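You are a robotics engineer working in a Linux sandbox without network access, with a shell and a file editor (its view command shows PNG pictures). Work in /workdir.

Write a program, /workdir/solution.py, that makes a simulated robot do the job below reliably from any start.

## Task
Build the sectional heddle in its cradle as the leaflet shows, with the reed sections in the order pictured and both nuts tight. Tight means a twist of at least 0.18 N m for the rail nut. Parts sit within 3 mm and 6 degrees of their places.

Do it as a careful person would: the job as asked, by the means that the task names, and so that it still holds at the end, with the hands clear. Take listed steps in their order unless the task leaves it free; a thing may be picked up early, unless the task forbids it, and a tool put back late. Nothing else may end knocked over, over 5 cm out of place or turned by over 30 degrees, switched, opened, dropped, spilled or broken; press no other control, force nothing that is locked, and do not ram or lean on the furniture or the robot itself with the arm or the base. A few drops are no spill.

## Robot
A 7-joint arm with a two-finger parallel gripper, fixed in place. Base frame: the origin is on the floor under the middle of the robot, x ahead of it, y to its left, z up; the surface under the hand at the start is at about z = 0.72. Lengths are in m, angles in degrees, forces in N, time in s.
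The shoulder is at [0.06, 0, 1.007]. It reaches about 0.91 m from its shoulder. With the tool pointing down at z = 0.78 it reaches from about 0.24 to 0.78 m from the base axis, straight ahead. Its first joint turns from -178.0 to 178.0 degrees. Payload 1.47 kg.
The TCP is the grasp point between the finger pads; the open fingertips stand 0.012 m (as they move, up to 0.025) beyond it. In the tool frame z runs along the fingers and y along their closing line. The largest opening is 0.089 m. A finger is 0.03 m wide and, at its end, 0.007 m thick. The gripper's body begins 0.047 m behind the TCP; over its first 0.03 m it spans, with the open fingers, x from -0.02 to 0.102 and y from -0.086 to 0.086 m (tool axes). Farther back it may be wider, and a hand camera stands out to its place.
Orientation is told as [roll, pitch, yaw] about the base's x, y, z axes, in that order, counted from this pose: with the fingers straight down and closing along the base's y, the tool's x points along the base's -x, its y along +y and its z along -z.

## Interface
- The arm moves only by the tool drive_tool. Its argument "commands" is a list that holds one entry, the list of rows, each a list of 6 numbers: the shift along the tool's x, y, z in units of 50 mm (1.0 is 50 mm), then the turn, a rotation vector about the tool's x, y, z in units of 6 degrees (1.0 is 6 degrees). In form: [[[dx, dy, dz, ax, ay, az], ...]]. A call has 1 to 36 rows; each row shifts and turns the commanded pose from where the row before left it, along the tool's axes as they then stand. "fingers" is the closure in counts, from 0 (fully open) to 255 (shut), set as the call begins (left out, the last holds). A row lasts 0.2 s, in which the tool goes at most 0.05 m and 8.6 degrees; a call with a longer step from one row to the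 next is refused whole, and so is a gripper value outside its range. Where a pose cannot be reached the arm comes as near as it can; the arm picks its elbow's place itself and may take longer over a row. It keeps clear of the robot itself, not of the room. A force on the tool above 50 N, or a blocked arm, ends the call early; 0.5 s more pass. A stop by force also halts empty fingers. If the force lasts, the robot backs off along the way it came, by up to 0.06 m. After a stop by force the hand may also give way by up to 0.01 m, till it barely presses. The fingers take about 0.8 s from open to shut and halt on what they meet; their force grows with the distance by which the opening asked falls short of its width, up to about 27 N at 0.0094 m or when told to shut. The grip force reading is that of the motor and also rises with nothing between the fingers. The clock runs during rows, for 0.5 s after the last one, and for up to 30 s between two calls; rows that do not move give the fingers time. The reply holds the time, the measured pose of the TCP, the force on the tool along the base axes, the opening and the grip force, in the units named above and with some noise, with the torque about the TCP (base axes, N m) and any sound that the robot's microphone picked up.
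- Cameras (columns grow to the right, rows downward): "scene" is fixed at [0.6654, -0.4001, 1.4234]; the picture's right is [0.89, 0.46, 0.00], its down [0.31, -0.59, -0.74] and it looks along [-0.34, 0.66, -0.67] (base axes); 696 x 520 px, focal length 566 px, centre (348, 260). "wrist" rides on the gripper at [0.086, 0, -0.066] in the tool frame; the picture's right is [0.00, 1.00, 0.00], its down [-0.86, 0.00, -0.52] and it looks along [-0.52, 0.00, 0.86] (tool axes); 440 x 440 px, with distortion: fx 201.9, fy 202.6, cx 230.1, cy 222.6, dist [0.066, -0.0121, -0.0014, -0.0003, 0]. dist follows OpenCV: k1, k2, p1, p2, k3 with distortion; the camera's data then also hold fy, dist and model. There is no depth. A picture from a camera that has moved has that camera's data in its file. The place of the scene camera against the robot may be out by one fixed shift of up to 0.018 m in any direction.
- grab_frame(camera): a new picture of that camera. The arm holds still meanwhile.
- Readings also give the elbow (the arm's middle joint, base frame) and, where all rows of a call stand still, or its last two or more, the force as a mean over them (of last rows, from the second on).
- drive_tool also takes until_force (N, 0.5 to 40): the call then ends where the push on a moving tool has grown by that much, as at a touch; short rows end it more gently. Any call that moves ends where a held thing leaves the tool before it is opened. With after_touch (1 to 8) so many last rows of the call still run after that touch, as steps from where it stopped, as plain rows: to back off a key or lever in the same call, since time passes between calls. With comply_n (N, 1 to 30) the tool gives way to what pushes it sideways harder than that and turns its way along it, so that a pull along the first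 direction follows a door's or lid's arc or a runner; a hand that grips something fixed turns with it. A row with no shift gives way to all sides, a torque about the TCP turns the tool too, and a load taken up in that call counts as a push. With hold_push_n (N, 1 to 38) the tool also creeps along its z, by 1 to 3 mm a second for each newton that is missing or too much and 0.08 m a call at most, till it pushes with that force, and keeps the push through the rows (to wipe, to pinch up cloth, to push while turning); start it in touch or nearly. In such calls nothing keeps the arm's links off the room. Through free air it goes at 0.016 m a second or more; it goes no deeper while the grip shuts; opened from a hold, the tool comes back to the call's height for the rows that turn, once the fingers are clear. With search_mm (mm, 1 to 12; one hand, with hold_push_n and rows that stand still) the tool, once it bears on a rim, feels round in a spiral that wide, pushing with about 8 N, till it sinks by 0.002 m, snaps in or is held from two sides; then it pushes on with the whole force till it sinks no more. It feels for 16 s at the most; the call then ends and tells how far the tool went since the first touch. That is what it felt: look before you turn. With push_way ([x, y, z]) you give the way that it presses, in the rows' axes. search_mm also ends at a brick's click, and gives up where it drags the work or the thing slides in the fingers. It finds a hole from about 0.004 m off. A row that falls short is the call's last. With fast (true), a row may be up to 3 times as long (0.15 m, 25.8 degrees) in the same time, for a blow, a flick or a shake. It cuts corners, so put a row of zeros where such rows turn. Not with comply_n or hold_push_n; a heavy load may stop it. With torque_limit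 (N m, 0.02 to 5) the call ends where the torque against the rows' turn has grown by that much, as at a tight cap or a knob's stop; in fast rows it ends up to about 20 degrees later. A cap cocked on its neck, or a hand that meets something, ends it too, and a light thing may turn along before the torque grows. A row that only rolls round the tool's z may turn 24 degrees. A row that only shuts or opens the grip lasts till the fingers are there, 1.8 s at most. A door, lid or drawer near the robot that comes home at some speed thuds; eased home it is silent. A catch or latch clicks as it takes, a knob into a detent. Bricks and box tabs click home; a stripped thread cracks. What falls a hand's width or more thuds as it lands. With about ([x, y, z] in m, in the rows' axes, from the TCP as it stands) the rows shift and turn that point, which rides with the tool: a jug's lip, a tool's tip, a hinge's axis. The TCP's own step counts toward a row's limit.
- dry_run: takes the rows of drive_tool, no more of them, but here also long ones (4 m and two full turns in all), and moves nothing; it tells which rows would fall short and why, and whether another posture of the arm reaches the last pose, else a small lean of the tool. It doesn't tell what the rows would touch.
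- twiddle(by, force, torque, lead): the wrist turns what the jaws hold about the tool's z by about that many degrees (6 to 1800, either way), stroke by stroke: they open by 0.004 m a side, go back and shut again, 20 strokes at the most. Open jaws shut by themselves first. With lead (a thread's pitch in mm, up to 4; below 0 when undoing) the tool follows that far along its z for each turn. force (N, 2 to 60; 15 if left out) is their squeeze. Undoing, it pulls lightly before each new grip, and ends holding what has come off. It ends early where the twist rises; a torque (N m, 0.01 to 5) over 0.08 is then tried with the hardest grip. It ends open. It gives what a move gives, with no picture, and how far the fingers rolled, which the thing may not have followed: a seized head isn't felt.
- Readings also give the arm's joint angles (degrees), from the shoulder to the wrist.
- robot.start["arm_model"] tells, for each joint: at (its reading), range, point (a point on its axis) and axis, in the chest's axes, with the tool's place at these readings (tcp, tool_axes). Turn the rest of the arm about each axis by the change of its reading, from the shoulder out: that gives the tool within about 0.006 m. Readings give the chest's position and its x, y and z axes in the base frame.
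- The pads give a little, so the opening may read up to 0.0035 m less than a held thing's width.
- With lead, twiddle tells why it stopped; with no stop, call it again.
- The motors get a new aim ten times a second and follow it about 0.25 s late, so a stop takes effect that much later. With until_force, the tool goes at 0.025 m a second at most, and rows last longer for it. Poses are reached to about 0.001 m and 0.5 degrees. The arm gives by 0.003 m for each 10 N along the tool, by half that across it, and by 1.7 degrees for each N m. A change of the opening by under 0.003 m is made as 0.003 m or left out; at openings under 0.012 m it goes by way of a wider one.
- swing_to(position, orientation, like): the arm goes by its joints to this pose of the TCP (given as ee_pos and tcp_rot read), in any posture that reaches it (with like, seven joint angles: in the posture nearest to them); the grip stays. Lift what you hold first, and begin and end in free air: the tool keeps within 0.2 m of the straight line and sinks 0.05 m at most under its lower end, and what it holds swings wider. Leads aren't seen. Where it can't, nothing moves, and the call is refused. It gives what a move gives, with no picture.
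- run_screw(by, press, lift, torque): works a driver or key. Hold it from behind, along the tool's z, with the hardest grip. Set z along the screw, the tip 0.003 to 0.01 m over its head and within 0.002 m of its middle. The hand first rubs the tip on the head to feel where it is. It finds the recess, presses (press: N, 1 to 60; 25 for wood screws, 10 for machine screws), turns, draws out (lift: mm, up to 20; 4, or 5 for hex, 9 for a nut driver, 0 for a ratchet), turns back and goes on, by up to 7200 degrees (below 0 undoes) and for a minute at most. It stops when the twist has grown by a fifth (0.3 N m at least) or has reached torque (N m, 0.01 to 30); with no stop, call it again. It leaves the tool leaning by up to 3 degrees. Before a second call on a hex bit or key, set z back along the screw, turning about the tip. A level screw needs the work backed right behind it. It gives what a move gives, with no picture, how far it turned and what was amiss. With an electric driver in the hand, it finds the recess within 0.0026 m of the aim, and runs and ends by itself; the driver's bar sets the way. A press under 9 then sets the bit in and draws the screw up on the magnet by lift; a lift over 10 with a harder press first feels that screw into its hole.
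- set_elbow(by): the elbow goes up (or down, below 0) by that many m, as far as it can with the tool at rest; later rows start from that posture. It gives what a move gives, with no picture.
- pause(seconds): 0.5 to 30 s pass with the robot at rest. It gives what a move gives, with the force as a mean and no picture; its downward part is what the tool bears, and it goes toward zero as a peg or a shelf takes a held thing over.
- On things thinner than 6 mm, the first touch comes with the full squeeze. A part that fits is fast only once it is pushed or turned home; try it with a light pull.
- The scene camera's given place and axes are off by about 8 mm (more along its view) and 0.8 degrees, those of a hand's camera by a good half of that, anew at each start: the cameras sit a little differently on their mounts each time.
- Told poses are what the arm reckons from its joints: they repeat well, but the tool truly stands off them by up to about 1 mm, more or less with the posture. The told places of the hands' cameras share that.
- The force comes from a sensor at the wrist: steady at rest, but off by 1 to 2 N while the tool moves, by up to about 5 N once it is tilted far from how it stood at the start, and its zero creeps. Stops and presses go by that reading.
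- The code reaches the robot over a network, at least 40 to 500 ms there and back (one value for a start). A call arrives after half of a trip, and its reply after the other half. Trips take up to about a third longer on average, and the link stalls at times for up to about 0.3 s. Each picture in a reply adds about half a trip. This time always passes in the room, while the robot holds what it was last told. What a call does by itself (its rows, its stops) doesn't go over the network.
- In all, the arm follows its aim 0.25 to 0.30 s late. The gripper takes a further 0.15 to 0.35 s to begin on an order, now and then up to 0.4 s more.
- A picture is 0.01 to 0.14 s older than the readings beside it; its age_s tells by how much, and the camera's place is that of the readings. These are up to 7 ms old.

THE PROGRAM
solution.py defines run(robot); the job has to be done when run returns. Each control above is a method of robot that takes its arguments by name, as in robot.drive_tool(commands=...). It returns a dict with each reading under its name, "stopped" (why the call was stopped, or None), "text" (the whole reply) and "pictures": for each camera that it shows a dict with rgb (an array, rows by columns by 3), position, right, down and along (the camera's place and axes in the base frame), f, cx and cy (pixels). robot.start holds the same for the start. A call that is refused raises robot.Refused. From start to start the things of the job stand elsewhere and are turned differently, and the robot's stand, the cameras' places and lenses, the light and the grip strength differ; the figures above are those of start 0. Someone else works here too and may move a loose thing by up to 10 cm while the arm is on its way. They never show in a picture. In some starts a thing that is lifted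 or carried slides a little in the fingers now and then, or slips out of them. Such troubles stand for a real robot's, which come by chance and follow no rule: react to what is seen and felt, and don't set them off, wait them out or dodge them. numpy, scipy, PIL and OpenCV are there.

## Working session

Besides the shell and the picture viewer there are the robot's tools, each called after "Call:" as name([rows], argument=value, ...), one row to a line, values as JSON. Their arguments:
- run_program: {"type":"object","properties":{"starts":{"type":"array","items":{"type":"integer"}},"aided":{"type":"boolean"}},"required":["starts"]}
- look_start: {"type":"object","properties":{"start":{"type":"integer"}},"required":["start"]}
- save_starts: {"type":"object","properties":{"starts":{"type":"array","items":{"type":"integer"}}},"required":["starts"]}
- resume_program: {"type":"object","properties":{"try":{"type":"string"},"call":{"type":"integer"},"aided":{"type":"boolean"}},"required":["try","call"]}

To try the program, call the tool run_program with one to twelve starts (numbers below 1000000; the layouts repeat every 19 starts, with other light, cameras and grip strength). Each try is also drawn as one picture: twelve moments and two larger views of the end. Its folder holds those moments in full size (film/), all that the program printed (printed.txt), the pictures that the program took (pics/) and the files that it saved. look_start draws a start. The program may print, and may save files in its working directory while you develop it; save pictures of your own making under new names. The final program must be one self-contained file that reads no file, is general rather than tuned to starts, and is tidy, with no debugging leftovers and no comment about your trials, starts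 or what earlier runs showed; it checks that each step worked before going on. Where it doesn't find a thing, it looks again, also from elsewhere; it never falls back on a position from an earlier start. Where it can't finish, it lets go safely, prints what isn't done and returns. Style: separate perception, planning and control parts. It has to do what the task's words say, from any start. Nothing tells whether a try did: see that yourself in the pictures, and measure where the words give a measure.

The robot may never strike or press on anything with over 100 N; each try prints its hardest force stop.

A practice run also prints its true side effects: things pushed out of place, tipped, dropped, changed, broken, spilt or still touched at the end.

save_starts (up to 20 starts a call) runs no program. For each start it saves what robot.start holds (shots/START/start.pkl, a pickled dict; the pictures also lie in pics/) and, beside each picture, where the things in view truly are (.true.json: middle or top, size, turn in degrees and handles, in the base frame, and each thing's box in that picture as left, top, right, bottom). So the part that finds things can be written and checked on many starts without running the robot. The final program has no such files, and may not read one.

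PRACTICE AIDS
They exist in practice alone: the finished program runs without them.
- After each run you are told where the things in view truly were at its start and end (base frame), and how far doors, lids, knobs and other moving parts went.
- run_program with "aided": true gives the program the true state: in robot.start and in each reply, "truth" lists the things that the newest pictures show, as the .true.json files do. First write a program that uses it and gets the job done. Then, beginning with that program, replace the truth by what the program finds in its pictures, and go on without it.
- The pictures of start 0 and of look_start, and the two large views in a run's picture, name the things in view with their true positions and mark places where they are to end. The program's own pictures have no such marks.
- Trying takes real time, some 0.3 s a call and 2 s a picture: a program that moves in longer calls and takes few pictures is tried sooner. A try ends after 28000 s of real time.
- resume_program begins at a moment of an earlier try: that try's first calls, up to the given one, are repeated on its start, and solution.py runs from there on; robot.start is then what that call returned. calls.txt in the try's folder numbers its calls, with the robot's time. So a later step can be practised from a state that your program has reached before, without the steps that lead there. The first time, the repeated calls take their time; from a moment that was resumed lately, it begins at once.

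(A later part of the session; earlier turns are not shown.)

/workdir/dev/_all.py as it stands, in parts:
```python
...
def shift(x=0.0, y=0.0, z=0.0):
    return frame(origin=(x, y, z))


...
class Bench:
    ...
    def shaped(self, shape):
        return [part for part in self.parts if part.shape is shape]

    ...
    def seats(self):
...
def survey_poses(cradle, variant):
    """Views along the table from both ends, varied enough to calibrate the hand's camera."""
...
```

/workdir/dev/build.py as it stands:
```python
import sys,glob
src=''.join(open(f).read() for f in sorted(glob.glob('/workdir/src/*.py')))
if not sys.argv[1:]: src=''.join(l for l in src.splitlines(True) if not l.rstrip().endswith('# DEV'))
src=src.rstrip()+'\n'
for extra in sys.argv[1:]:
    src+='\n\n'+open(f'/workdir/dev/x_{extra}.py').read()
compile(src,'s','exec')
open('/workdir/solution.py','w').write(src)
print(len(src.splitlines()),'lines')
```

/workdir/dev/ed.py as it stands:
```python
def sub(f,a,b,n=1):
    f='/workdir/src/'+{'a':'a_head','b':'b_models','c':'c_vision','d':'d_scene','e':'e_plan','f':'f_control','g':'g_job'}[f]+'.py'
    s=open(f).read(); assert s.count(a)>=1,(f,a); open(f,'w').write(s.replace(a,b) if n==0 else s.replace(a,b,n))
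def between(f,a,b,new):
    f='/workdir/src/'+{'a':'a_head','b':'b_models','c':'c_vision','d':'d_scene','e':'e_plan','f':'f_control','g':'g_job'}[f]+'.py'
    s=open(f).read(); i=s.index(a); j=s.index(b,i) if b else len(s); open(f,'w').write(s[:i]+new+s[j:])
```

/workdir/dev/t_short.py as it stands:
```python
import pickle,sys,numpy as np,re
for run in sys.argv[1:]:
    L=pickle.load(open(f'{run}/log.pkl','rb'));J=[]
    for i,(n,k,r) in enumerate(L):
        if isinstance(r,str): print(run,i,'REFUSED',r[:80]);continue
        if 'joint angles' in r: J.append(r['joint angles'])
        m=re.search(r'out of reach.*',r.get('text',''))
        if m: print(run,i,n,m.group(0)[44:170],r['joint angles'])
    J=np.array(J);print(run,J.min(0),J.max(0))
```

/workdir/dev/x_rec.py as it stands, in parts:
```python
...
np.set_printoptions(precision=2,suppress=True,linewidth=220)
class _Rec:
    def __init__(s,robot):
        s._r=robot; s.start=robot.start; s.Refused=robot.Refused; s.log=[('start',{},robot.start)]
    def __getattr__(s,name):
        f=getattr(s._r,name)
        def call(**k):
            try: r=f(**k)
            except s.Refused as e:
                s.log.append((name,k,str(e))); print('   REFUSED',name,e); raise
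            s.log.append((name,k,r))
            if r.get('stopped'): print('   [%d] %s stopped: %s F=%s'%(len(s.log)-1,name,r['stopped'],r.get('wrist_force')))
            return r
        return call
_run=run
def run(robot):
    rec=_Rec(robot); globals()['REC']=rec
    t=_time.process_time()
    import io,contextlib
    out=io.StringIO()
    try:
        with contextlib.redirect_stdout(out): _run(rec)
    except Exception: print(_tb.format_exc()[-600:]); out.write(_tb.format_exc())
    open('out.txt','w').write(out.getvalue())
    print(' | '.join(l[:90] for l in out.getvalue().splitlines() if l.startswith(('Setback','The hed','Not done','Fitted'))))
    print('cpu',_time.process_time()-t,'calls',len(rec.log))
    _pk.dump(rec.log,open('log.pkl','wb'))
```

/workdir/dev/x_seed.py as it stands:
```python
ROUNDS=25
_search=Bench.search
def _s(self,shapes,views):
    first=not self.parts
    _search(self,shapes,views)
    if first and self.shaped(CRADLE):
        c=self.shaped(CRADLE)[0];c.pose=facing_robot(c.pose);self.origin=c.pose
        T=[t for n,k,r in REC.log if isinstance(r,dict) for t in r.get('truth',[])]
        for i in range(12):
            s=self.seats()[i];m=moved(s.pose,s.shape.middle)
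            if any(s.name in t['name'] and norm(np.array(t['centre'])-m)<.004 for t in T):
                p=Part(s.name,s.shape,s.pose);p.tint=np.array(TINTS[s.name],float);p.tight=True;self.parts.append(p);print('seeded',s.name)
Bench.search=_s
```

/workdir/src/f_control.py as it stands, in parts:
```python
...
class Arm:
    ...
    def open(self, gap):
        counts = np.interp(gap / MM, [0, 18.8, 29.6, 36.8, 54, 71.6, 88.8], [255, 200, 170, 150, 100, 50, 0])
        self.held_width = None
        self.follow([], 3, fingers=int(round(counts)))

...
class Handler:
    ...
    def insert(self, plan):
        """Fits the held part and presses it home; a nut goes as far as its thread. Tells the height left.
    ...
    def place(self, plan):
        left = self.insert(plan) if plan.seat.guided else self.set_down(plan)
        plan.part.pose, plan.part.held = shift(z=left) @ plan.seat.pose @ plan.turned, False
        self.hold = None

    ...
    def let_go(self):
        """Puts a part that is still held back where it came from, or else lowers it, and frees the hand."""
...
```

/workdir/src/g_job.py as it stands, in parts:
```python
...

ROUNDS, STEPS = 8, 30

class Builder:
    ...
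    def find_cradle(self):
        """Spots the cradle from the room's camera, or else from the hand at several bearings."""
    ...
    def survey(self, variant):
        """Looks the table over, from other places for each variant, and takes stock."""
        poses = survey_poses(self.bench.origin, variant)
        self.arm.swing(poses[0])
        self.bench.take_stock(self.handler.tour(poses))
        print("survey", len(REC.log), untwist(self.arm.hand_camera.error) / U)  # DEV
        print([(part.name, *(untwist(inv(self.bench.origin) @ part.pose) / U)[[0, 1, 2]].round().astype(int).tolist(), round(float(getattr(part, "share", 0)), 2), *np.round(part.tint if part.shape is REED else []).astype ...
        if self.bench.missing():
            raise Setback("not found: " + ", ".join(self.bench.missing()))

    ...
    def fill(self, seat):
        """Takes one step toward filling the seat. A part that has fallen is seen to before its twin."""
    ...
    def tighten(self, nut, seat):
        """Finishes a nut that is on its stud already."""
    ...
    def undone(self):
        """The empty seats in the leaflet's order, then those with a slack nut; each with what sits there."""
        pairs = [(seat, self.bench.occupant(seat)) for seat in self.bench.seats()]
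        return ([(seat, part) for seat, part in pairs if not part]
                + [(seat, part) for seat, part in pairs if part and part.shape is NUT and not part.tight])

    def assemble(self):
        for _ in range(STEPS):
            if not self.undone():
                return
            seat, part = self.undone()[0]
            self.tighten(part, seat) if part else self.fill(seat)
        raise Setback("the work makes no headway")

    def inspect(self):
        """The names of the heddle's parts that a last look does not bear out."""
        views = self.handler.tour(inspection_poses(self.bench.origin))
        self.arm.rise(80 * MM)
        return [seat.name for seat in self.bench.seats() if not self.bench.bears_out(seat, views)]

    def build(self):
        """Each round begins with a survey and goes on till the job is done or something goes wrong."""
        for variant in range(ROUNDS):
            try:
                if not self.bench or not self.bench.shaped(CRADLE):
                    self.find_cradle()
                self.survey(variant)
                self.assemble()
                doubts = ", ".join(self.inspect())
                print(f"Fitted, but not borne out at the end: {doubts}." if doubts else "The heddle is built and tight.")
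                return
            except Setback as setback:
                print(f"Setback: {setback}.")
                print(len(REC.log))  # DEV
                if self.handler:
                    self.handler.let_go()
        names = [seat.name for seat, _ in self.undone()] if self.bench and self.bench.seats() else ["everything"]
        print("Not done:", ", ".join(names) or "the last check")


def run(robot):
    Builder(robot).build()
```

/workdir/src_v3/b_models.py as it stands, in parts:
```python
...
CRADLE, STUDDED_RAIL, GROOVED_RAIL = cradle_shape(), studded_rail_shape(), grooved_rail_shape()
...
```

View /workdir/v/v.png

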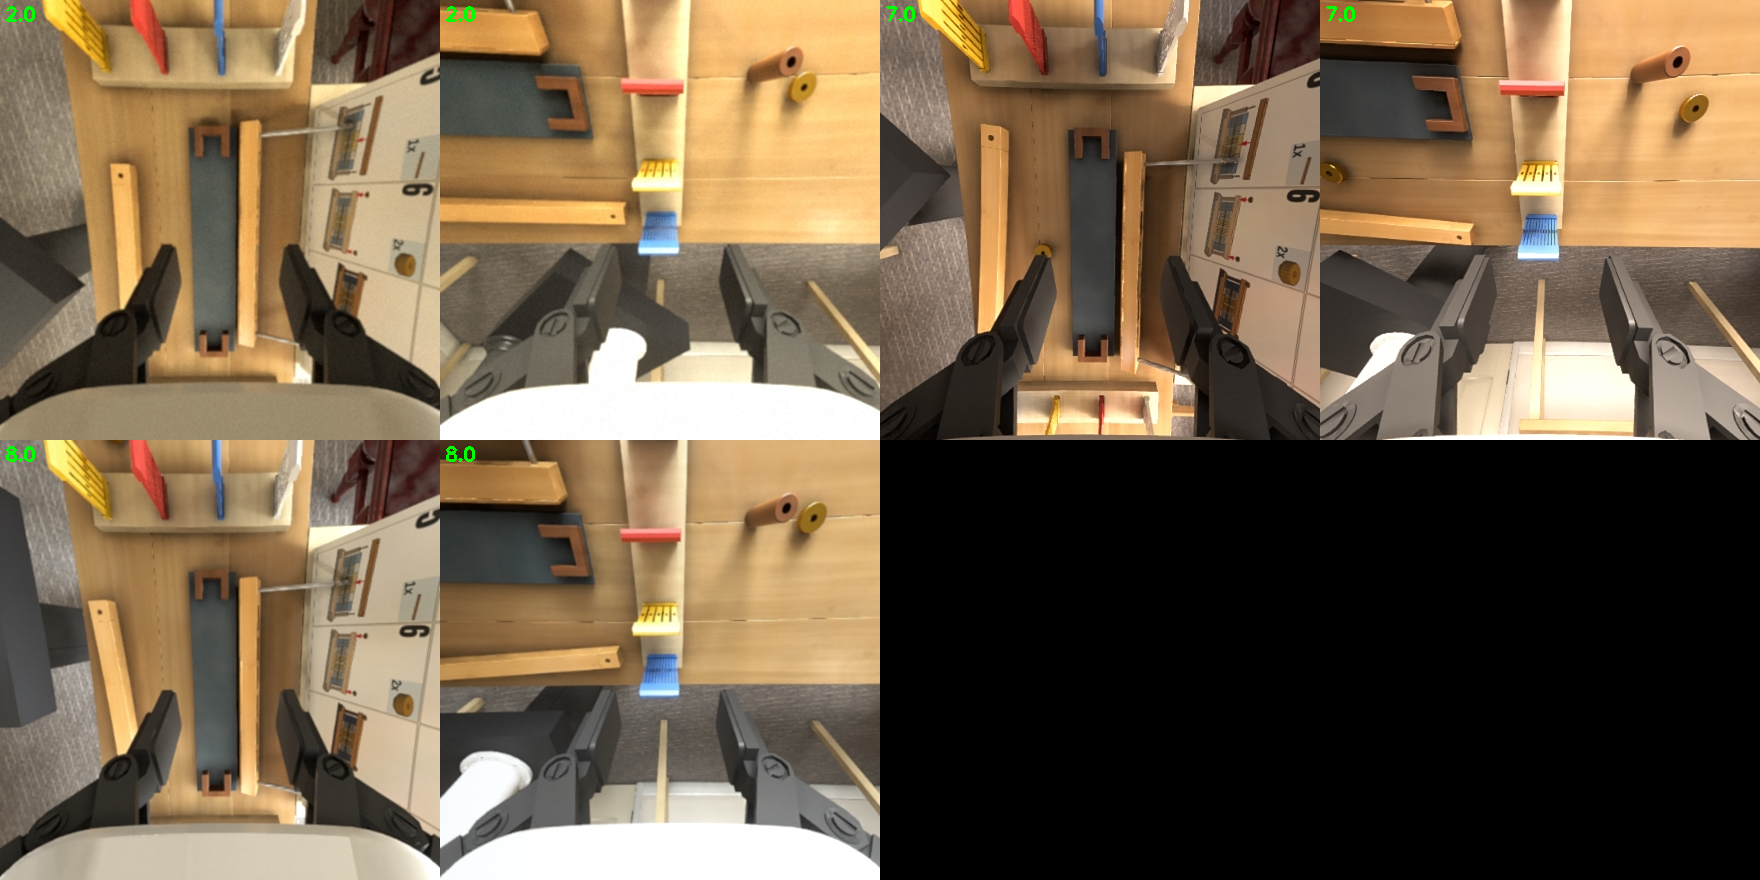

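```bash
cd /workdir && sleep 120; cat /tmp/plan.txt | cut -c1-200; python3 dev/build.py seed rec res
```

```text
0 4 s/180/180 b/180/180 w/180/180 y/180/180 y/180/180 w/180/180 b/180/180 p/180/180 p/180/180 g/195/180 n/180/180 n/135/180
1 4 s/180/180 b/180/180 w/180/180 y/180/180 y/180/180 w*26/180/180 b/180/180 p*14/150/180 p/180/180 g/165/180 n/180/180 n/180/180
2 8 MOVE[-360.  110.]->[-360. -115.]*20/135/0 s/0/0 b/180/180 w/180/180 y/180/180 y/180/180 w/180/180 b/180/180 p*8/180/180 p/180/180 g/180/180 n/180/180 n/180/180
3 5 s/180/180 b/180/180 w/180/180 y/180/180 y/180/180 w/180/180 b/180/180 p/180/180 p/180/180 g/180/180 n/180/180 n/180/180
4 5 s/180/180 b/180/180 w/180/180 y/180/180 y/180/180 w/180/180 b/180/180 p/180/180 p/180/180 g/165/180 n/180/180 n/180/180
5 6 MOVE[-102.   63.]->[-360. -100.]/105/180 s/180/180 b/180/180 w/180/180 y/180/180 y/180/180 w*8/180/180 b/180/180 p*8/180/180 p/180/180 g/165/180 n/180/180 n/180/180
6 6 s/180/180 b/180/180 w/180/180 y/180/180 y/180/180 w/180/180 b/180/180 p/180/180 p/180/180 g/180/180 n/150/180 n/180/180
7 5 s/180/180 b/180/180 w/180/180 y/180/180 y/180/180 w/180/180 b/180/180 p/180/180 p/180/180 g/180/180 n/225/180 n/180/180
8 5 s/180/180 b/180/180 w/180/180 y/180/180 y/180/180 w/180/180 b/180/180 p/180/180 p/180/180 g/0/0 n/0/0 n/0/0
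9 5 s/180/180 b/180/180 w/180/180 y/180/180 y/180/180 w*8/180/180 b/180/180 p*8/180/180 p/180/180 g/180/180 n/180/180 n/180/180
10 4 s/180/180 b/180/180 w/180/180 y/180/180 y/180/180 w/180/180 b/180/180 p/180/180 p/180/180 g/180/180 n/180/180 n/180/180
11 5 s/180/180 b/180/180 w/180/180 y/180/180 y/180/180 w/180/180 b/180/180 p*8/180/180 p/180/180 g/180/180 n/180/180 n/180/180
12 5 MOVE[-171. -154.]->[-390. -130.]*8/210/180 s/180/180 b/180/180 w/180/180 y/180/180 y/180/180 w/180/180 b/180/180 p/180/180 p/180/180 g/180/180 n/180/180 n/180/180
13 6 MOVE[-387.   76.]->[-390.  -70.]*8/120/180 s/180/180 b/180/180 w/180/180 y/180/180 y/180/180 w/180/180 b/180/180 p/180/180 p/180/180 g/195/180 n/180/180 n/180/180
14 4 s/180/180 b/180/180 w/180/180 y/180/180 y/180/180 w/180/180 b/180/180 p/180/180 p/180/180 g/180/180 n/180/180 n/180/180
15 5 s/180/180 b/180/180 w/180/180 y/180/180 y/180/180 w*14/180/180 b/180/180 p*8/180/180 p/180/180 g/180/180 n/180/180 n/180/180
16 7 MOVE[-348.  114.]->[-390.  -70.]*14/135/180 s/180/180 b/180/180 w/180/180 y/180/180 y/180/180 w*8/180/180 b/180/180 p/180/180 p/180/180 g/180/180 n/180/180 n/180/180
17 5 s/180/180 b/180/180 w/180/180 y/180/180 y/180/180 w/180/180 b/180/180 p/180/180 p/180/180 g/180/180 n/180/180 n/180/180
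18 7 MOVE[-215.  -52.]->[-390.  -70.]/165/180 s/180/180 b/180/180 w/180/180 y/180/180 y/180/180 w/180/180 b/180/180 p*8/180/180 p/180/180 g/165/180 n/180/180 n/180/180
2271 lines
```

Call:
resume_program(try="013_start0", call=352, aided=true)

```text
start 0: the program did not end by itself; ended at 23100 s after 13459 calls; force stops 0; side effects: none; picture: runs/025_start0/film.png
truly, at the start (base frame, m): studded rail middle [0.453, 0.405, 0.789], turned -41.0 degrees; blue reed section middle [0.24, 0.502, 0.775], turned -45.0 degrees; white reed section middle [0.668, 0.181, 0.775], turned -45.0 degrees; yellow reed section middle [0.134, 0.396, 0.775], turned -45.0 degrees; yellow reed section middle [0.562, 0.074, 0.775], turned -45.0 degrees; white reed section middle [0.293, 0.555, 0.775], turned -45.0 degrees; blue reed section middle [0.509, 0.021, 0.775], turned -45.0 degrees; end post middle [0.177, 0.587, 0.759], turned -45.0 degrees; end post middle [0.7, 0.064, 0.759], turned -45.0 degrees; grooved rail middle [0.32, 0.211, 0.731], turned 146.0 degrees; rail nut middle [0.105, 0.529, 0.726], turned -154.0 degrees; rail nut middle [0.681, 0.023, 0.726], turned -113.0 degrees; red reed section middle [0.187, 0.449, 0.775], turned -45.0 degrees; heddle cradle middle [0.417, 0.304, 0.73], turned -45.0 degrees
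truly, at the end (base frame, m): studded rail middle [0.417, 0.304, 0.797], turned -45.0 degrees; blue reed section middle [0.336, 0.385, 0.791], turned -45.0 degrees; white reed section middle [0.466, 0.256, 0.791], turned -45.0 degrees; yellow reed section middle [0.401, 0.32, 0.791], turned -45.0 degrees; yellow reed section middle [0.433, 0.288, 0.791], turned -45.0 degrees; white reed section middle [0.368, 0.353, 0.791], turned -45.0 degrees; blue reed section middle [0.499, 0.223, 0.791], turned -45.0 degrees; end post middle [0.06, 0.457, 0.759], turned 172.0 degrees; end post middle [0.7, 0.064, 0.759], turned -45.0 degrees; grooved rail middle [0.27, 0.236, 0.731], turned 146.0 degrees; rail nut middle [0.132, 0.521, 0.726], turned -157.0 degrees; rail nut middle [0.681, 0.023, 0.726], turned -113.0 degrees; red reed section middle [0.187, 0.449, 0.775], turned -45.0 degrees; heddle cradle middle [0.417, 0.304, 0.73], turned -45.0 degrees
Setback: the blue reed had to be dragged clear. | Setback: the work makes no headway. | Setback: the work makes no headway. | Setback: the work makes no headway. | Setback: the work makes no headway. | Setback: the work makes no headway. | Setback: the work makes no headway. | Setback: the work makes no headway. | Setback: the work makes no headway. | Setback: the work makes no headway. | Setback: the work makes no headway. | Setback: the work makes no headway. | Setback: the work makes no headway. | Setback: the work makes no headway. | Setback: the work makes no headway. | Setback: the work makes no headway. | Setback: the work makes no headway. | Setback: the work makes no headway. | Setback: the work makes no headway. | Setback: the work makes no headway. | Setback: the work makes no headway. | Setback: the work makes no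 headway. | Setback: the work makes no headway. | Setback: the work makes no headway. | Setback: the work makes no headway. | Not done: post, post, grooved rail, nut, nut
cpu 1947.6458200579998 calls 13458
```

```bash
cd /workdir; grep -v "confirm\|   hold\|elbow\|miss\|left\|stopped\|closed\|^\[(" runs/025_start0/out.txt | cut -c1-200 | head -90; grep "^\[(" runs/025_start0/out.txt | sed -n 3p; du -sh runs/025_start0
```

```text
seeded studded rail
seeded yellow reed
seeded yellow reed
seeded blue reed
leaflet 0.13924205442681098 74 79
survey 31 [ 2.89 -1.77 11.39 -0.17  0.14  0.28]
blue reed 746.8 31
fallen [133.32 -53.44   4.06  77.75 -53.88 -53.93]
drag [-110.   -0.    0.]
Setback: the blue reed had to be dragged clear.
39
survey 71 [ 2.89 -1.77 11.39 -0.17  0.14  0.28]
blue reed 869.8 71
fallen [ 23.34 -52.58   4.04  77.89 -53.63 -53.66]
   grip blue reed 21 90 45 [-0.   25.16 99.45] to [-265.04 -134.89    3.1     0.02    0.02    0.07]
   shows blue reed 0.62 [-0.01 -0.08  0.11  0.03 -0.19 -0.03] 
   shows blue reed 0.51 [-0.44 -0.05  0.28  0.15 -0.11 -0.01] wide
blue reed 945.1 97
   grip blue reed -180 180 0 [  0.     0.   107.16] to [115.   0.  19.  -0.  -0.  -0.]
   shows blue reed 0.8 [-0.32 -0.11 -0.04 -0.15 -0.01  0.11] 
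white reed 992.1 123
fallen [ 73.09  44.48  11.69  56.26 -86.22 -77.16]
   grip white reed 165 90 -32 [-0.  26.1 55.7] to [264.94 -59.64   3.07  -0.06   0.03   0.04]
   shows white reed 0.5 [-0.03 -1.11  0.01 -0.99  0.16  0.11] 
   shows white reed 0.52 [-0.01 -1.96  0.01 -1.51  0.18  0.33] wide
white reed 1036.2 146
   grip white reed -180 180 0 [  0.     0.   107.16] to [68.39  0.7  19.01  0.   -0.    0.09]
   shows white reed 0.84 [ 0.2  -0.79  0.   -0.14  0.01  0.  ] 
white reed 1085.6 173
   grip white reed -180 180 0 [  0.     0.   107.16] to [-69.02   0.08  19.    -0.01  -0.01   0.21]
   shows white reed 0.86 [-0.1   0.32  0.02  0.53  0.07  0.16] 
post 1130.3 200
fallen [-332.08  -24.2    26.     13.69   86.36  -14.45]
   grip post 162 180 -32 [-22.57   0.    11.7 ] to [-360. -145.    0.   -0.   -0.   -0.]
   shows post 1.0 [-0.63 -0.   -0.01 -0.04  0.02  0.  ] 
post 1173.0 217
fallen [-360. -145.   78.   -0.  180.   -0.]
   grip post 0 0 58 [-19.23   0.     0.33] to [-360. -145.    0.   -0.   -0.   -0.]
   shows post 0.97 [-1.06 -0.38 -0.28 -0.08 -0.49  0.  ] 
post 1212.2 237
fallen [-360. -145.   78.   -0.  180.   -0.]
   grip post 0 0 58 [-19.23   0.     0.33] to [-360. -145.    0.   -0.   -0.   -0.]
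   shows post 0.92 [-0.27 -0.79 -0.3  -0.11 -0.13  0.  ] 
post 1240.9 255
fallen [-360. -145.   78.   -0.  180.   -0.]
   grip post 0 0 58 [-19.23   0.     0.33] to [-360. -145.    0.   -0.   -0.   -0.]
   shows post 1.0 [-0.93 -0.12 -0.2  -0.34 -0.51 -0.  ] 
post 1269.6 273
fallen [-360. -145.   78.   -0.  180.   -0.]
   grip post 0 0 58 [-19.23   0.     0.33] to [-360. -145.    0.   -0.   -0.   -0.]
   shows post 0.96 [-1.2  -0.74 -0.18 -0.04 -0.49 -0.  ] 
post 1298.3 291
fallen [-360. -145.   78.   -0.  180.   -0.]
   grip post 0 0 58 [-19.23   0.     0.33] to [-360. -145.    0.   -0.   -0.   -0.]
   shows post 0.97 [-0.12 -0.32 -0.29 -0.19 -0.16 -0.  ] 
post 1326.9 309
fallen [-360. -145.   78.   -0.  180.   -0.]
   grip post 0 0 58 [-19.23   0.     0.33] to [-360. -145.    0.   -0.   -0.   -0.]
   shows post 0.97 [-0.76  0.24 -0.14 -0.1  -0.12 -0.  ] 
post 1355.7 327
fallen [-360. -145.   78.   -0.  180.   -0.]
   grip post 0 0 58 [-19.23   0.     0.33] to [-360. -145.    0.   -0.   -0.   -0.]
   shows post 0.96 [-1.17 -0.81 -0.18 -0.02 -0.53  0.  ] 
post 1384.3 345
fallen [-360. -145.   78.   -0.  180.   -0.]
   grip post 0 0 58 [-19.23   0.     0.33] to [-360. -145.    0.   -0.   -0.   -0.]
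   shows post 0.92 [-0.15 -0.43 -0.32 -0.13 -0.04  0.  ] 
post 1412.8 363
fallen [-360. -145.   78.   -0.  180.   -0.]
   grip post 0 0 58 [-19.23   0.     0.33] to [-360. -145.    0.   -0.   -0.   -0.]
   shows post 0.97 [-1.25 -1.29 -0.1   0.04 -0.46  0.  ] 
post 1441.2 381
fallen [-360. -145.   78.   -0.  180.   -0.]
   grip post 0 0 58 [-19.23   0.     0.33] to [-360. -145.    0.   -0.   -0.   -0.]
   shows post 0.96 [-0.28  0.37 -0.31 -0.33 -0.42 -0.  ] 
post 1469.5 399
fallen [-360. -145.   78.   -0.  180.   -0.]
   grip post 0 0 58 [-19.23   0.     0.33] to [-360. -145.    0.   -0.   -0.   -0.]
   shows post 0.97 [-1.1  -0.18 -0.16 -0.27 -0.43 -0.  ] 
post 1498.0 417
fallen [-360. -145.   78.   -0.  180.   -0.]
   grip post 0 0 58 [-19.23   0.     0.33] to [-360. -145.    0.   -0.   -0.   -0.]
   shows post 0.96 [-1.44 -0.3  -0.1  -0.3  -0.5  -0.  ] 
post 1526.5 435
fallen [-360. -145.   78.   -0.  180.   -0.]
   grip post 0 0 58 [-19.23   0.     0.33] to [-360. -145.    0.   -0.   -0.   -0.]
   shows post 0.96 [-0.72  0.07 -0.19 -0.46 -0.42 -0.  ] 
post 1555.0 453
fallen [-360. -145.   78.   -0.  180.   -0.]
   grip post 0 0 58 [-19.23   0.     0.33] to [-360. -145.    0.   -0.   -0.   -0.]
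[('cradle', 0, 0, 0, 0.71), ('studded rail', 0, 1, 8, 0.0), ('yellow reed', 23, 1, 19, 0.0, 9, 70), ('yellow reed', -23, 1, 19, 0.0, 9, 70), ('blue reed', -115, 1, 19, 0.0, 6, -48), ('leaflet', 0, 139, 0, 0.0), ('red reed', 265, 15, 2, 0.73, 63, 47), ('white reed', -69, 1, 19, 0.72, 6, 21), ('red reed', -265, -60, 3, 0.69, 77, 55), ('rack', -265, -22, 0, 0.9), ('rack', 265, -22, 0, 0.89), ('post', 369, 29, 0, 0.95), ('nut', 385, -12, 0, 0.96), ('nut', -355, -49, 1, 0.89), ('white reed', 69, 1, 19, 0.81, 1, 7), ('post', -358, -144, 78, 0.87), ('blue reed', 115, 1, 19, 0.77, 7, -52), ('grooved rail', -56, -153, 0, 0.96)]
1.7G	runs/025_start0
```

```bash
cd /workdir && rm -rf runs/025_start0/log.pkl runs/025_start0/pics; df -h /workdir | tail -1; cat > /tmp/e3.py <<'E'
import sys;sys.path.insert(0,'/workdir/dev')
from ed import *
sub('f','shift(z=left) @ plan.seat.pose @ plan.turned, False','shift(z=left) @ plan.seat.pose, False')
sub('g','ROUNDS, STEPS = 8, 30','SURVEYS, STEPS = 14, 50')
between('g','    def assemble(self):','    def inspect','')
between('g','    def build(self):','def run(robot)','''    def build(self):
        """Works through the seats step by step. The table is surveyed at first and after each setback."""
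        surveys, informed = 0, False
        for _ in range(STEPS):
            try:
                if not informed:
                    surveys += 1
                    self.survey(surveys - 1)
                    informed = True
                if not self.undone():
                    doubts = ", ".join(self.inspect())
                    print(f"Fitted, but not borne out at the end: {doubts}." if doubts else "The heddle is built and tight.")
                    return
                seat, part = self.undone()[0]
                self.tighten(part, seat) if part else self.fill(seat)
            except Setback as setback:
                print(f"Setback: {setback}.")
                print(len(REC.log))  # DEV
                informed = False
                if self.handler:
                    self.handler.let_go()
                if surveys == SURVEYS:
                    break
        names = [seat.name for seat, _ in self.undone()] if self.bench and self.bench.seats() else ["everything"]
        print("Not done:", ", ".join(names) or "the last check")


''')
sub('g','''        poses = survey_poses(self.bench.origin, variant)
''','''        if not self.bench or not self.bench.shaped(CRADLE):
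            self.find_cradle()
        poses = survey_poses(self.bench.origin, variant)
''')
s=open('/workdir/dev/x_rec.py').read()
s=s.replace("        def call(**k):\n","        def call(**k):\n            if len(s.log)>CALLS: raise RuntimeError('call cap')\n").replace("class _Rec:","CALLS=1300\nclass _Rec:")
open('/workdir/dev/x_rec.py','w').write(s)
s=open('/workdir/dev/x_seed.py').read().replace('ROUNDS=25\n','')
open('/workdir/dev/x_seed.py','w').write(s)
E
python3 /tmp/e3.py; python3 dev/build.py seed rec res; cat dev/t_slips.py | head -30; grep -h "Setback" runs/0{12,15,22,23}_start*/out.txt | sort | uniq -c
```

```text
/dev/vda        252G  8.2G   73G  11% /
2273 lines
import pickle,glob,numpy as np,sys
for f in sorted(glob.glob('/workdir/runs/0*/log.pkl')):
    run=f.split('/')[-2]
    if run[:3] in('013','014','016','017','018') or run[:3]<(sys.argv[1:] or ['0'])[0]: continue
    try: L=pickle.load(open(f,'rb'))
    except Exception: continue
    if len(L[0])!=3: continue
    close=None;prev=None
    for i,(n,k,r) in enumerate(L):
        if not isinstance(r,dict) or 'ee_pos' not in r: continue
        if k.get('fingers')==255: close=(i,r)
        s=r.get('stopped') or ''
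        if close and ('left the' in s or 'leave' in s or 'lost' in s or 'slip' in s and n!='twiddle' or (n=='drive_tool' and 'fingers' not in k and prev['finger_gap']>.004 and r['finger_gap']<prev['finger_gap']-.004 and prev['grip_force']>10)):
            d=np.array(r['ee_pos'])-close[1]['ee_pos']
            print(run,i,'w%.0f'%(close[1]['finger_gap']*1e3),'calls after close',i-close[0],'dt %.1f'%(r['time']-close[1]['time']),'moved xy %.0f z %.0f'%(np.hypot(*d[:2])*1e3,d[2]*1e3),len(k['commands'][0]),s[:60]);close=None
        prev=r
      2 Setback: no way was found to bring the blue reed to its place.
      5 Setback: no way was found to bring the grooved rail to its place.
      6 Setback: no way was found to bring the nut to its place.
      2 Setback: no way was found to bring the white reed to its place.
      1 Setback: not found: grooved rail.
      7 Setback: not found: studded rail.
      7 Setback: not found: white reed.
      1 Setback: the grooved rail does not go home.
      1 Setback: the grooved rail does not go in.
      1 Setback: the grooved rail had to be dragged clear.
      1 Setback: the grooved rail is not where it was.
      1 Setback: the nut did not stay in place.
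      5 Setback: the nut does not get tight.
      1 Setback: the nut does not go in.
      2 Setback: the nut had to be dragged clear.
      2 Setback: the nut is not on its stud.
     13 Setback: the part is not in the fingers.
      1 Setback: the white reed is not where it was.
      2 Setback: the yellow reed does not go home.
```

Call:
resume_program(try="013_start3", call=370, aided=true)

```text
start 3: the program ran to its end; ended at 2463 s after 816 calls; force stops 0; side effects: none; picture: runs/026_start3/film.png
truly, at the start (base frame, m): studded rail middle [0.539, 0.079, 0.789], turned -87.0 degrees; blue reed section middle [0.475, 0.385, 0.775], turned -90.0 degrees; white reed section middle [0.55, -0.145, 0.775], turned -90.0 degrees; yellow reed section middle [0.325, 0.385, 0.775], turned -90.0 degrees; yellow reed section middle [0.4, -0.145, 0.775], turned -90.0 degrees; white reed section middle [0.55, 0.385, 0.775], turned -90.0 degrees; blue reed section middle [0.325, -0.145, 0.775], turned -90.0 degrees; end post middle [0.49, 0.49, 0.759], turned -90.0 degrees; end post middle [0.49, -0.25, 0.759], turned -90.0 degrees; grooved rail middle [0.36, 0.074, 0.731], turned -96.0 degrees; rail nut middle [0.579, 0.464, 0.726], turned -127.0 degrees; rail nut middle [0.389, -0.227, 0.726], turned 135.0 degrees; red reed section middle [0.475, -0.145, 0.775], turned -90.0 degrees; heddle cradle middle [0.46, 0.12, 0.73], turned -90.0 degrees; sectional heddle leaflet middle [0.704, 0.12, 0.853], turned -90.0 degrees
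truly, at the end (base frame, m): studded rail middle [0.46, 0.12, 0.797], turned -90.0 degrees; blue reed section middle [0.574, -0.01, 0.724], turned -7.0 degrees; white reed section middle [0.46, 0.051, 0.791], turned 90.0 degrees; yellow reed section middle [0.46, 0.143, 0.791], turned -90.0 degrees; yellow reed section middle [0.46, 0.098, 0.791], turned -90.0 degrees; white reed section middle [0.46, 0.189, 0.791], turned -90.0 degrees; blue reed section middle [0.414, 0.037, 0.73], turned 3.0 degrees; end post middle [0.583, 0.305, 0.729], turned 149.0 degrees; end post middle [0.49, -0.25, 0.759], turned -90.0 degrees; grooved rail middle [0.331, 0.09, 0.731], turned -90.0 degrees; rail nut middle [0.537, 0.342, 0.733], turned 150.0 degrees; rail nut middle [0.389, -0.227, 0.726], turned 135.0 degrees; red reed section middle [0.4, 0.385, 0.775], turned -90.0 degrees; heddle cradle middle [0.46, 0.12, 0.73], turned -90.0 degrees; sectional heddle leaflet middle [0.704, 0.12, 0.853], turned -90.0 degrees
Setback: not found: blue reed. | Setback: the arm falls short of its aim. | Setback: the part is not in the fingers. | Setback: the white reed did not stay in place. | Setback: the arm falls short of its aim. | Setback: the white reed does not go in. | Setback: no way was found to bring the blue reed to its place. | Setback: no way was found to bring the blue reed to its place. | Setback: no way was found to bring the blue reed to its place. | Setback: no way was found to bring the blue reed to its place. | Setback: no way was found to bring the blue reed to its place. | Setback: no way was found to bring the blue reed to its place. | Setback: no way was found to bring the blue reed to its place. | Setback: no way was found to bring the blue reed to its place. |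 Not done: blue reed, post, post, grooved rail, nut, nut
cpu 396.44382977099997 calls 815
```

```bash
cd /workdir; grep -v "confirm\|   hold\|elbow\|miss\|left\|stopped\|closed\|^\[(" runs/026_start3/out.txt | cut -c1-200 | head -90; grep "^\[(" runs/026_start3/out.txt | sed -n '1p;2p;$p'; python3 dev/t_short.py runs/026_start3 | grep -v set_elbow; python3 dev/t_slips.py 012
```

```text
seeded studded rail
seeded yellow reed
seeded yellow reed
seeded white reed
leaflet 0.14394016995611178 99 107
survey 31 [-2.66  1.02 -3.34  0.    0.4   0.18]
Setback: not found: blue reed.
31
survey 62 [-2.66  1.02 -3.34  0.    0.4   0.18]
blue reed 879.9 62
fallen [134.69 -42.93  10.94  80.02 -60.64 -74.57]
   grip grooved rail 174 180 0 [62.   -0.   29.42] to [  30. -130.    0.    0.   -0.    0.]
   shows grooved rail 0.99 [-0.12  0.6  -0.01 -0.22  0.04  0.39] 
blue reed 939.1 79
fallen [134.69 -42.93  10.94  80.02 -60.64 -74.57]
fallen [-255.43   17.24   32.4    77.83  -87.46  -69.36]
   grip blue reed 169 -90 -10 [-0.   23.86 19.3 ] to [-360.   12.    4.   90.   -0.   -0.]
   shows blue reed 0.62 [-0.14  0.07  0.04 -0.85 -0.17 -0.07] 
   shows blue reed 0.64 [-0.29  0.09  0.09 -0.97 -0.14 -0.13] wide
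blue reed 974.9 97
fallen [134.69 -42.93  10.94  80.02 -60.64 -74.57]
fallen [-360.   12.    4.   90.   -0.   -0.]
   grip blue reed 90 90 45 [-0.   25.16 99.45] to [-265.08 -134.75    2.51    0.12    0.09    0.03]
   shows blue reed 0.55 [-0.77 -0.25  0.05  0.53 -0.38  0.01] 
   shows blue reed 0.55 [-0.98 -0.03  0.18  0.2  -0.4  -0.  ] wide
blue reed 1021.6 125
fallen [134.69 -42.93  10.94  80.02 -60.64 -74.57]
   grip blue reed -180 180 0 [  0.     0.   107.16] to [115.  -0.  19.   0.  -0.   0.]
Setback: the arm falls short of its aim.
158
survey 190 [-2.66  1.02 -3.34  0.    0.4   0.18]
white reed 1140.0 190
fallen [  83.81  -86.74    5.37    0.04  -97.49 -149.03]
   grip white reed 92 90 -32 [-0.  26.1 55.7] to [-265.23 -134.74    2.55    0.14    0.11   -0.01]
Setback: the part is not in the fingers.
200
survey 232 [-2.66  1.02 -3.34  0.    0.4   0.18]
white reed 1234.8 232
fallen [-111.28    0.51   45.1   114.08    2.06    1.78]
   grip white reed -88 90 12 [-0.   24.43 53.53] to [-112.     95.      4.     69.28   69.28   69.28]
   shows white reed 0.79 [ 0.15  0.32 -0.56 -1.83  0.05 -0.08] 
white reed 1305.7 251
fallen [-112.     95.      4.     69.28   69.28   69.28]
   grip white reed 180 90 45 [-0.   25.16 99.45] to [265.47 -59.92   2.84   0.12  -0.12   0.02]
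   shows white reed 0.16 [ 0.31 -0.1   0.01  0.15  0.19  0.05] 
   shows white reed 0.16 [ 0.32 -0.1   0.01  0.15  0.2   0.05] wide
   shows white reed 0.23 [-0.05  0.35 -0.04 -0.53 -0.02 -0.02] 
   shows white reed 0.24 [-0.16  0.34 -0.05 -0.53 -0.07 -0.01] wide
Setback: the white reed did not stay in place.
280
survey 312 [-2.66  1.02 -3.34  0.    0.4   0.18]
white reed 1422.4 312
fallen [266.11 -63.78  17.09  -0.15  80.54 160.62]
   grip white reed -90 90 36 [-0.   25.83 95.04] to [ 265.21 -134.7     2.8     0.13   -0.18   -0.04]
Setback: the arm falls short of its aim.
323
survey 356 [-2.66  1.02 -3.34  0.    0.4   0.18]
white reed 1555.2 356
fallen [264.19 -29.96  23.29  90.09  -2.19   1.37]
   grip white reed 89 -90 -10 [-0.   23.86 18.7 ] to [202.    80.     4.    69.28 -69.28 -69.28]
   shows white reed 0.37 [ 0.67  0.06 -0.16 -1.22  0.17  0.04] 
   shows white reed 0.4 [ 0.46  0.12  1.13 -1.46  0.17  0.03] wide
   shows white reed 0.47 [ 0.6   0.15  1.03 -1.43  0.18  0.04] 
   shows white reed 0.52 [ 0.28  0.16  1.4  -2.19  0.19 -0.03] wide
white reed 1621.3 375
fallen [202.    80.     4.    69.28 -69.28 -69.28]
   grip white reed 0 90 36 [-0.   25.83 95.04] to [-265.17 -134.8     2.54    0.13    0.1    -0.03]
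Setback: the white reed does not go in.
496
survey 535 [-2.66  1.02 -3.34  0.    0.4   0.18]
white reed 1828.8 535
fallen [200.84  71.14   9.13  75.76 -67.57 -81.34]
   grip white reed -13 90 36 [-0.   25.83 95.04] to [-265.06 -134.68    2.58    0.14    0.11    0.01]
   shows white reed 0.42 [-0.36 -0.11 -0.04  0.2  -0.05  0.01] 
   shows white reed 0.47 [-0.43 -0.18 -0.06  0.33 -0.09  0.  ] wide
white reed 1904.9 559
   grip white reed -180 180 0 [  0.     0.   107.16] to [68.52  0.14 19.02  0.   -0.01  0.21]
   shows white reed 0.81 [ 0.09  0.02  0.06  0.16 -0.03 -0.04] 
blue reed 1953.3 588
fallen [134.61 -43.72  10.95  79.52 -61.62 -75.47]
Setback: no way was found to bring the blue reed to its place.
588
survey 620 [-2.66  1.02 -3.34  0.    0.4   0.18]
blue reed 2021.5 620
fallen [134.67 -43.53  10.93  79.65 -61.31 -75.2 ]
Setback: no way was found to bring the blue reed to its place.
620
survey 652 [-2.66  1.02 -3.34  0.    0.4   0.18]
blue reed 2093.0 652
fallen [134.58 -43.7   10.97  79.57 -61.51 -75.37]
[('cradle', 0, 0, 0, 0.65), ('studded rail', 0, 0, 8, 0.0), ('yellow reed', 23, 0, 19, 0.0, 9, 70), ('yellow reed', -23, 0, 19, 0.0, 9, 70), ('white reed', -69, 0, 19, 0.0, 3, 13), ('grooved rail', 37, -94, 0, 0.89), ('leaflet', 0, 144, 0, 0.0), ('rack', 265, -22, 0, 0.87), ('rack', -265, -22, 0, 0.84), ('post', 370, 31, 0, 0.86), ('nut', 347, -71, 0, 0.8), ('red reed', 265, 15, 4, 0.65, 63, 52), ('red reed', -265, -60, 3, 0.57, 79, 54), ('blue reed', -256, 17, 32, 0.74, 9, -61), ('white reed', 82, -87, 5, 0.47, 0, 7), ('post', -218, 144, 9, 0.76), ('nut', -217, 74, 13, 0.7)]
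[('cradle', 0, 0, 0, 0.65), ('studded rail', 0, 0, 8, 0.0), ('yellow reed', 23, 0, 19, 0.0, 9, 70), ('yellow reed', -23, 0, 19, 0.0, 9, 70), ('white reed', -69, 0, 19, 0.0, 3, 13), ('leaflet', 0, 144, 0, 0.0), ('rack', 265, -22, 0, 0.87), ('rack', -265, -22, 0, 0.84), ('post', 370, 30, 0, 0.86), ('nut', 347, -71, 0, 0.8), ('red reed', 265, 15, 4, 0.65, 63, 52), ('red reed', -265, -60, 3, 0.57, 79, 54), ('blue reed', -255, 17, 32, 0.74, 9, -61), ('white reed', 83, -88, 5, 0.47, 0, 7), ('post', -218, 144, 9, 0.76), ('nut', -217, 74, 13, 0.7), ('grooved rail', 37, -94, 0, 0.93), ('blue reed', 135, -43, 11, 0.78, 8, -55)]
[('cradle', 0, 0, 0, 0.65), ('studded rail', -1, 0, 8, 0.0), ('yellow reed', 22, 0, 19, 0.0, 9, 70), ('yellow reed', -24, 0, 19, 0.0, 9, 70), ('white reed', -70, 0, 19, 0.0, 3, 13), ('leaflet', 0, 144, 0, 0.0), ('rack', 265, -22, 0, 0.87), ('rack', -265, -22, 0, 0.84), ('post', 371, 30, 0, 0.86), ('nut', 347, -71, 0, 0.8), ('red reed', -265, -60, 3, 0.57, 79, 54), ('blue reed', 114, -1, 19, 0.74, 9, -61), ('post', -218, 144, 9, 0.76), ('nut', -217, 74, 13, 0.7), ('blue reed', 135, -44, 11, 0.78, 8, -55), ('red reed', 266, 15, 3, 0.69, 60, 45), ('white reed', 68, 0, 19, 0.86, 2, 10), ('grooved rail', 30, -129, 0, 0.93)]
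runs/026_start3 [ -65.5  -40.5  -24.5   69.1  -72.6   17.5 -138.3] [ 76.4  65.6  69.5 164.7  59.5 127.1 163.9]
012_start1 37 w26 calls after close 4 dt 6.1 moved xy 86 z 40 12 stopped in row 7: the held thing left the tool; the commande
012_start4 87 w8 calls after close 4 dt 7.9 moved xy 197 z 139 17 stopped in row 11: the held thing left the tool; the command
012_start6 35 w26 calls after close 2 dt 2.5 moved xy 0 z 31 9 stopped in row 8: the held thing left the tool; the commande
012_start6 465 w26 calls after close 167 dt 156.2 moved xy 1 z 29 11 stopped in row 6: the held thing left the tool; the commande
012_start6 523 w26 calls after close 26 dt 31.9 moved xy 5 z 59 18 
012_start7 162 w8 calls after close 2 dt 2.9 moved xy 1 z 30 9 stopped in row 7: the held thing left the tool; the commande
015_start20 279 w26 calls after close 4 dt 5.5 moved xy 102 z 127 19 stopped in row 8: the held thing left the tool; the commande
015_start20 461 w26 calls after close 131 dt 118.5 moved xy 114 z 122 22 stopped in row 12: the held thing left the tool; the command
015_start25 168 w8 calls after close 4 dt 6.2 moved xy 153 z 87 17 stopped in row 10: the held thing left the tool; the command
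015_start30 67 w8 calls after close 4 dt 5.6 moved xy 141 z 136 17 stopped in row 9: the held thing left the tool; the commande
022_start30 368 w26 calls after close 2 dt 2.4 moved xy 1 z 30 9 stopped in row 8: the held thing left the tool; the commande
022_start30 423 w26 calls after close 4 dt 5.1 moved xy 45 z 116 16 stopped in row 6: the held thing left the tool; the commande
023_start50 57 w26 calls after close 4 dt 7.1 moved xy 83 z 49 12 stopped in row 12: the held thing left the tool; the command
023_start52 259 w26 calls after close 4 dt 5.6 moved xy 51 z 155 15 stopped in row 9: the held thing left the tool; the commande
026_start3 199 w44 calls after close 4 dt 8.8 moved xy 235 z 52 29 stopped in row 19: the held thing left the tool; the command
```

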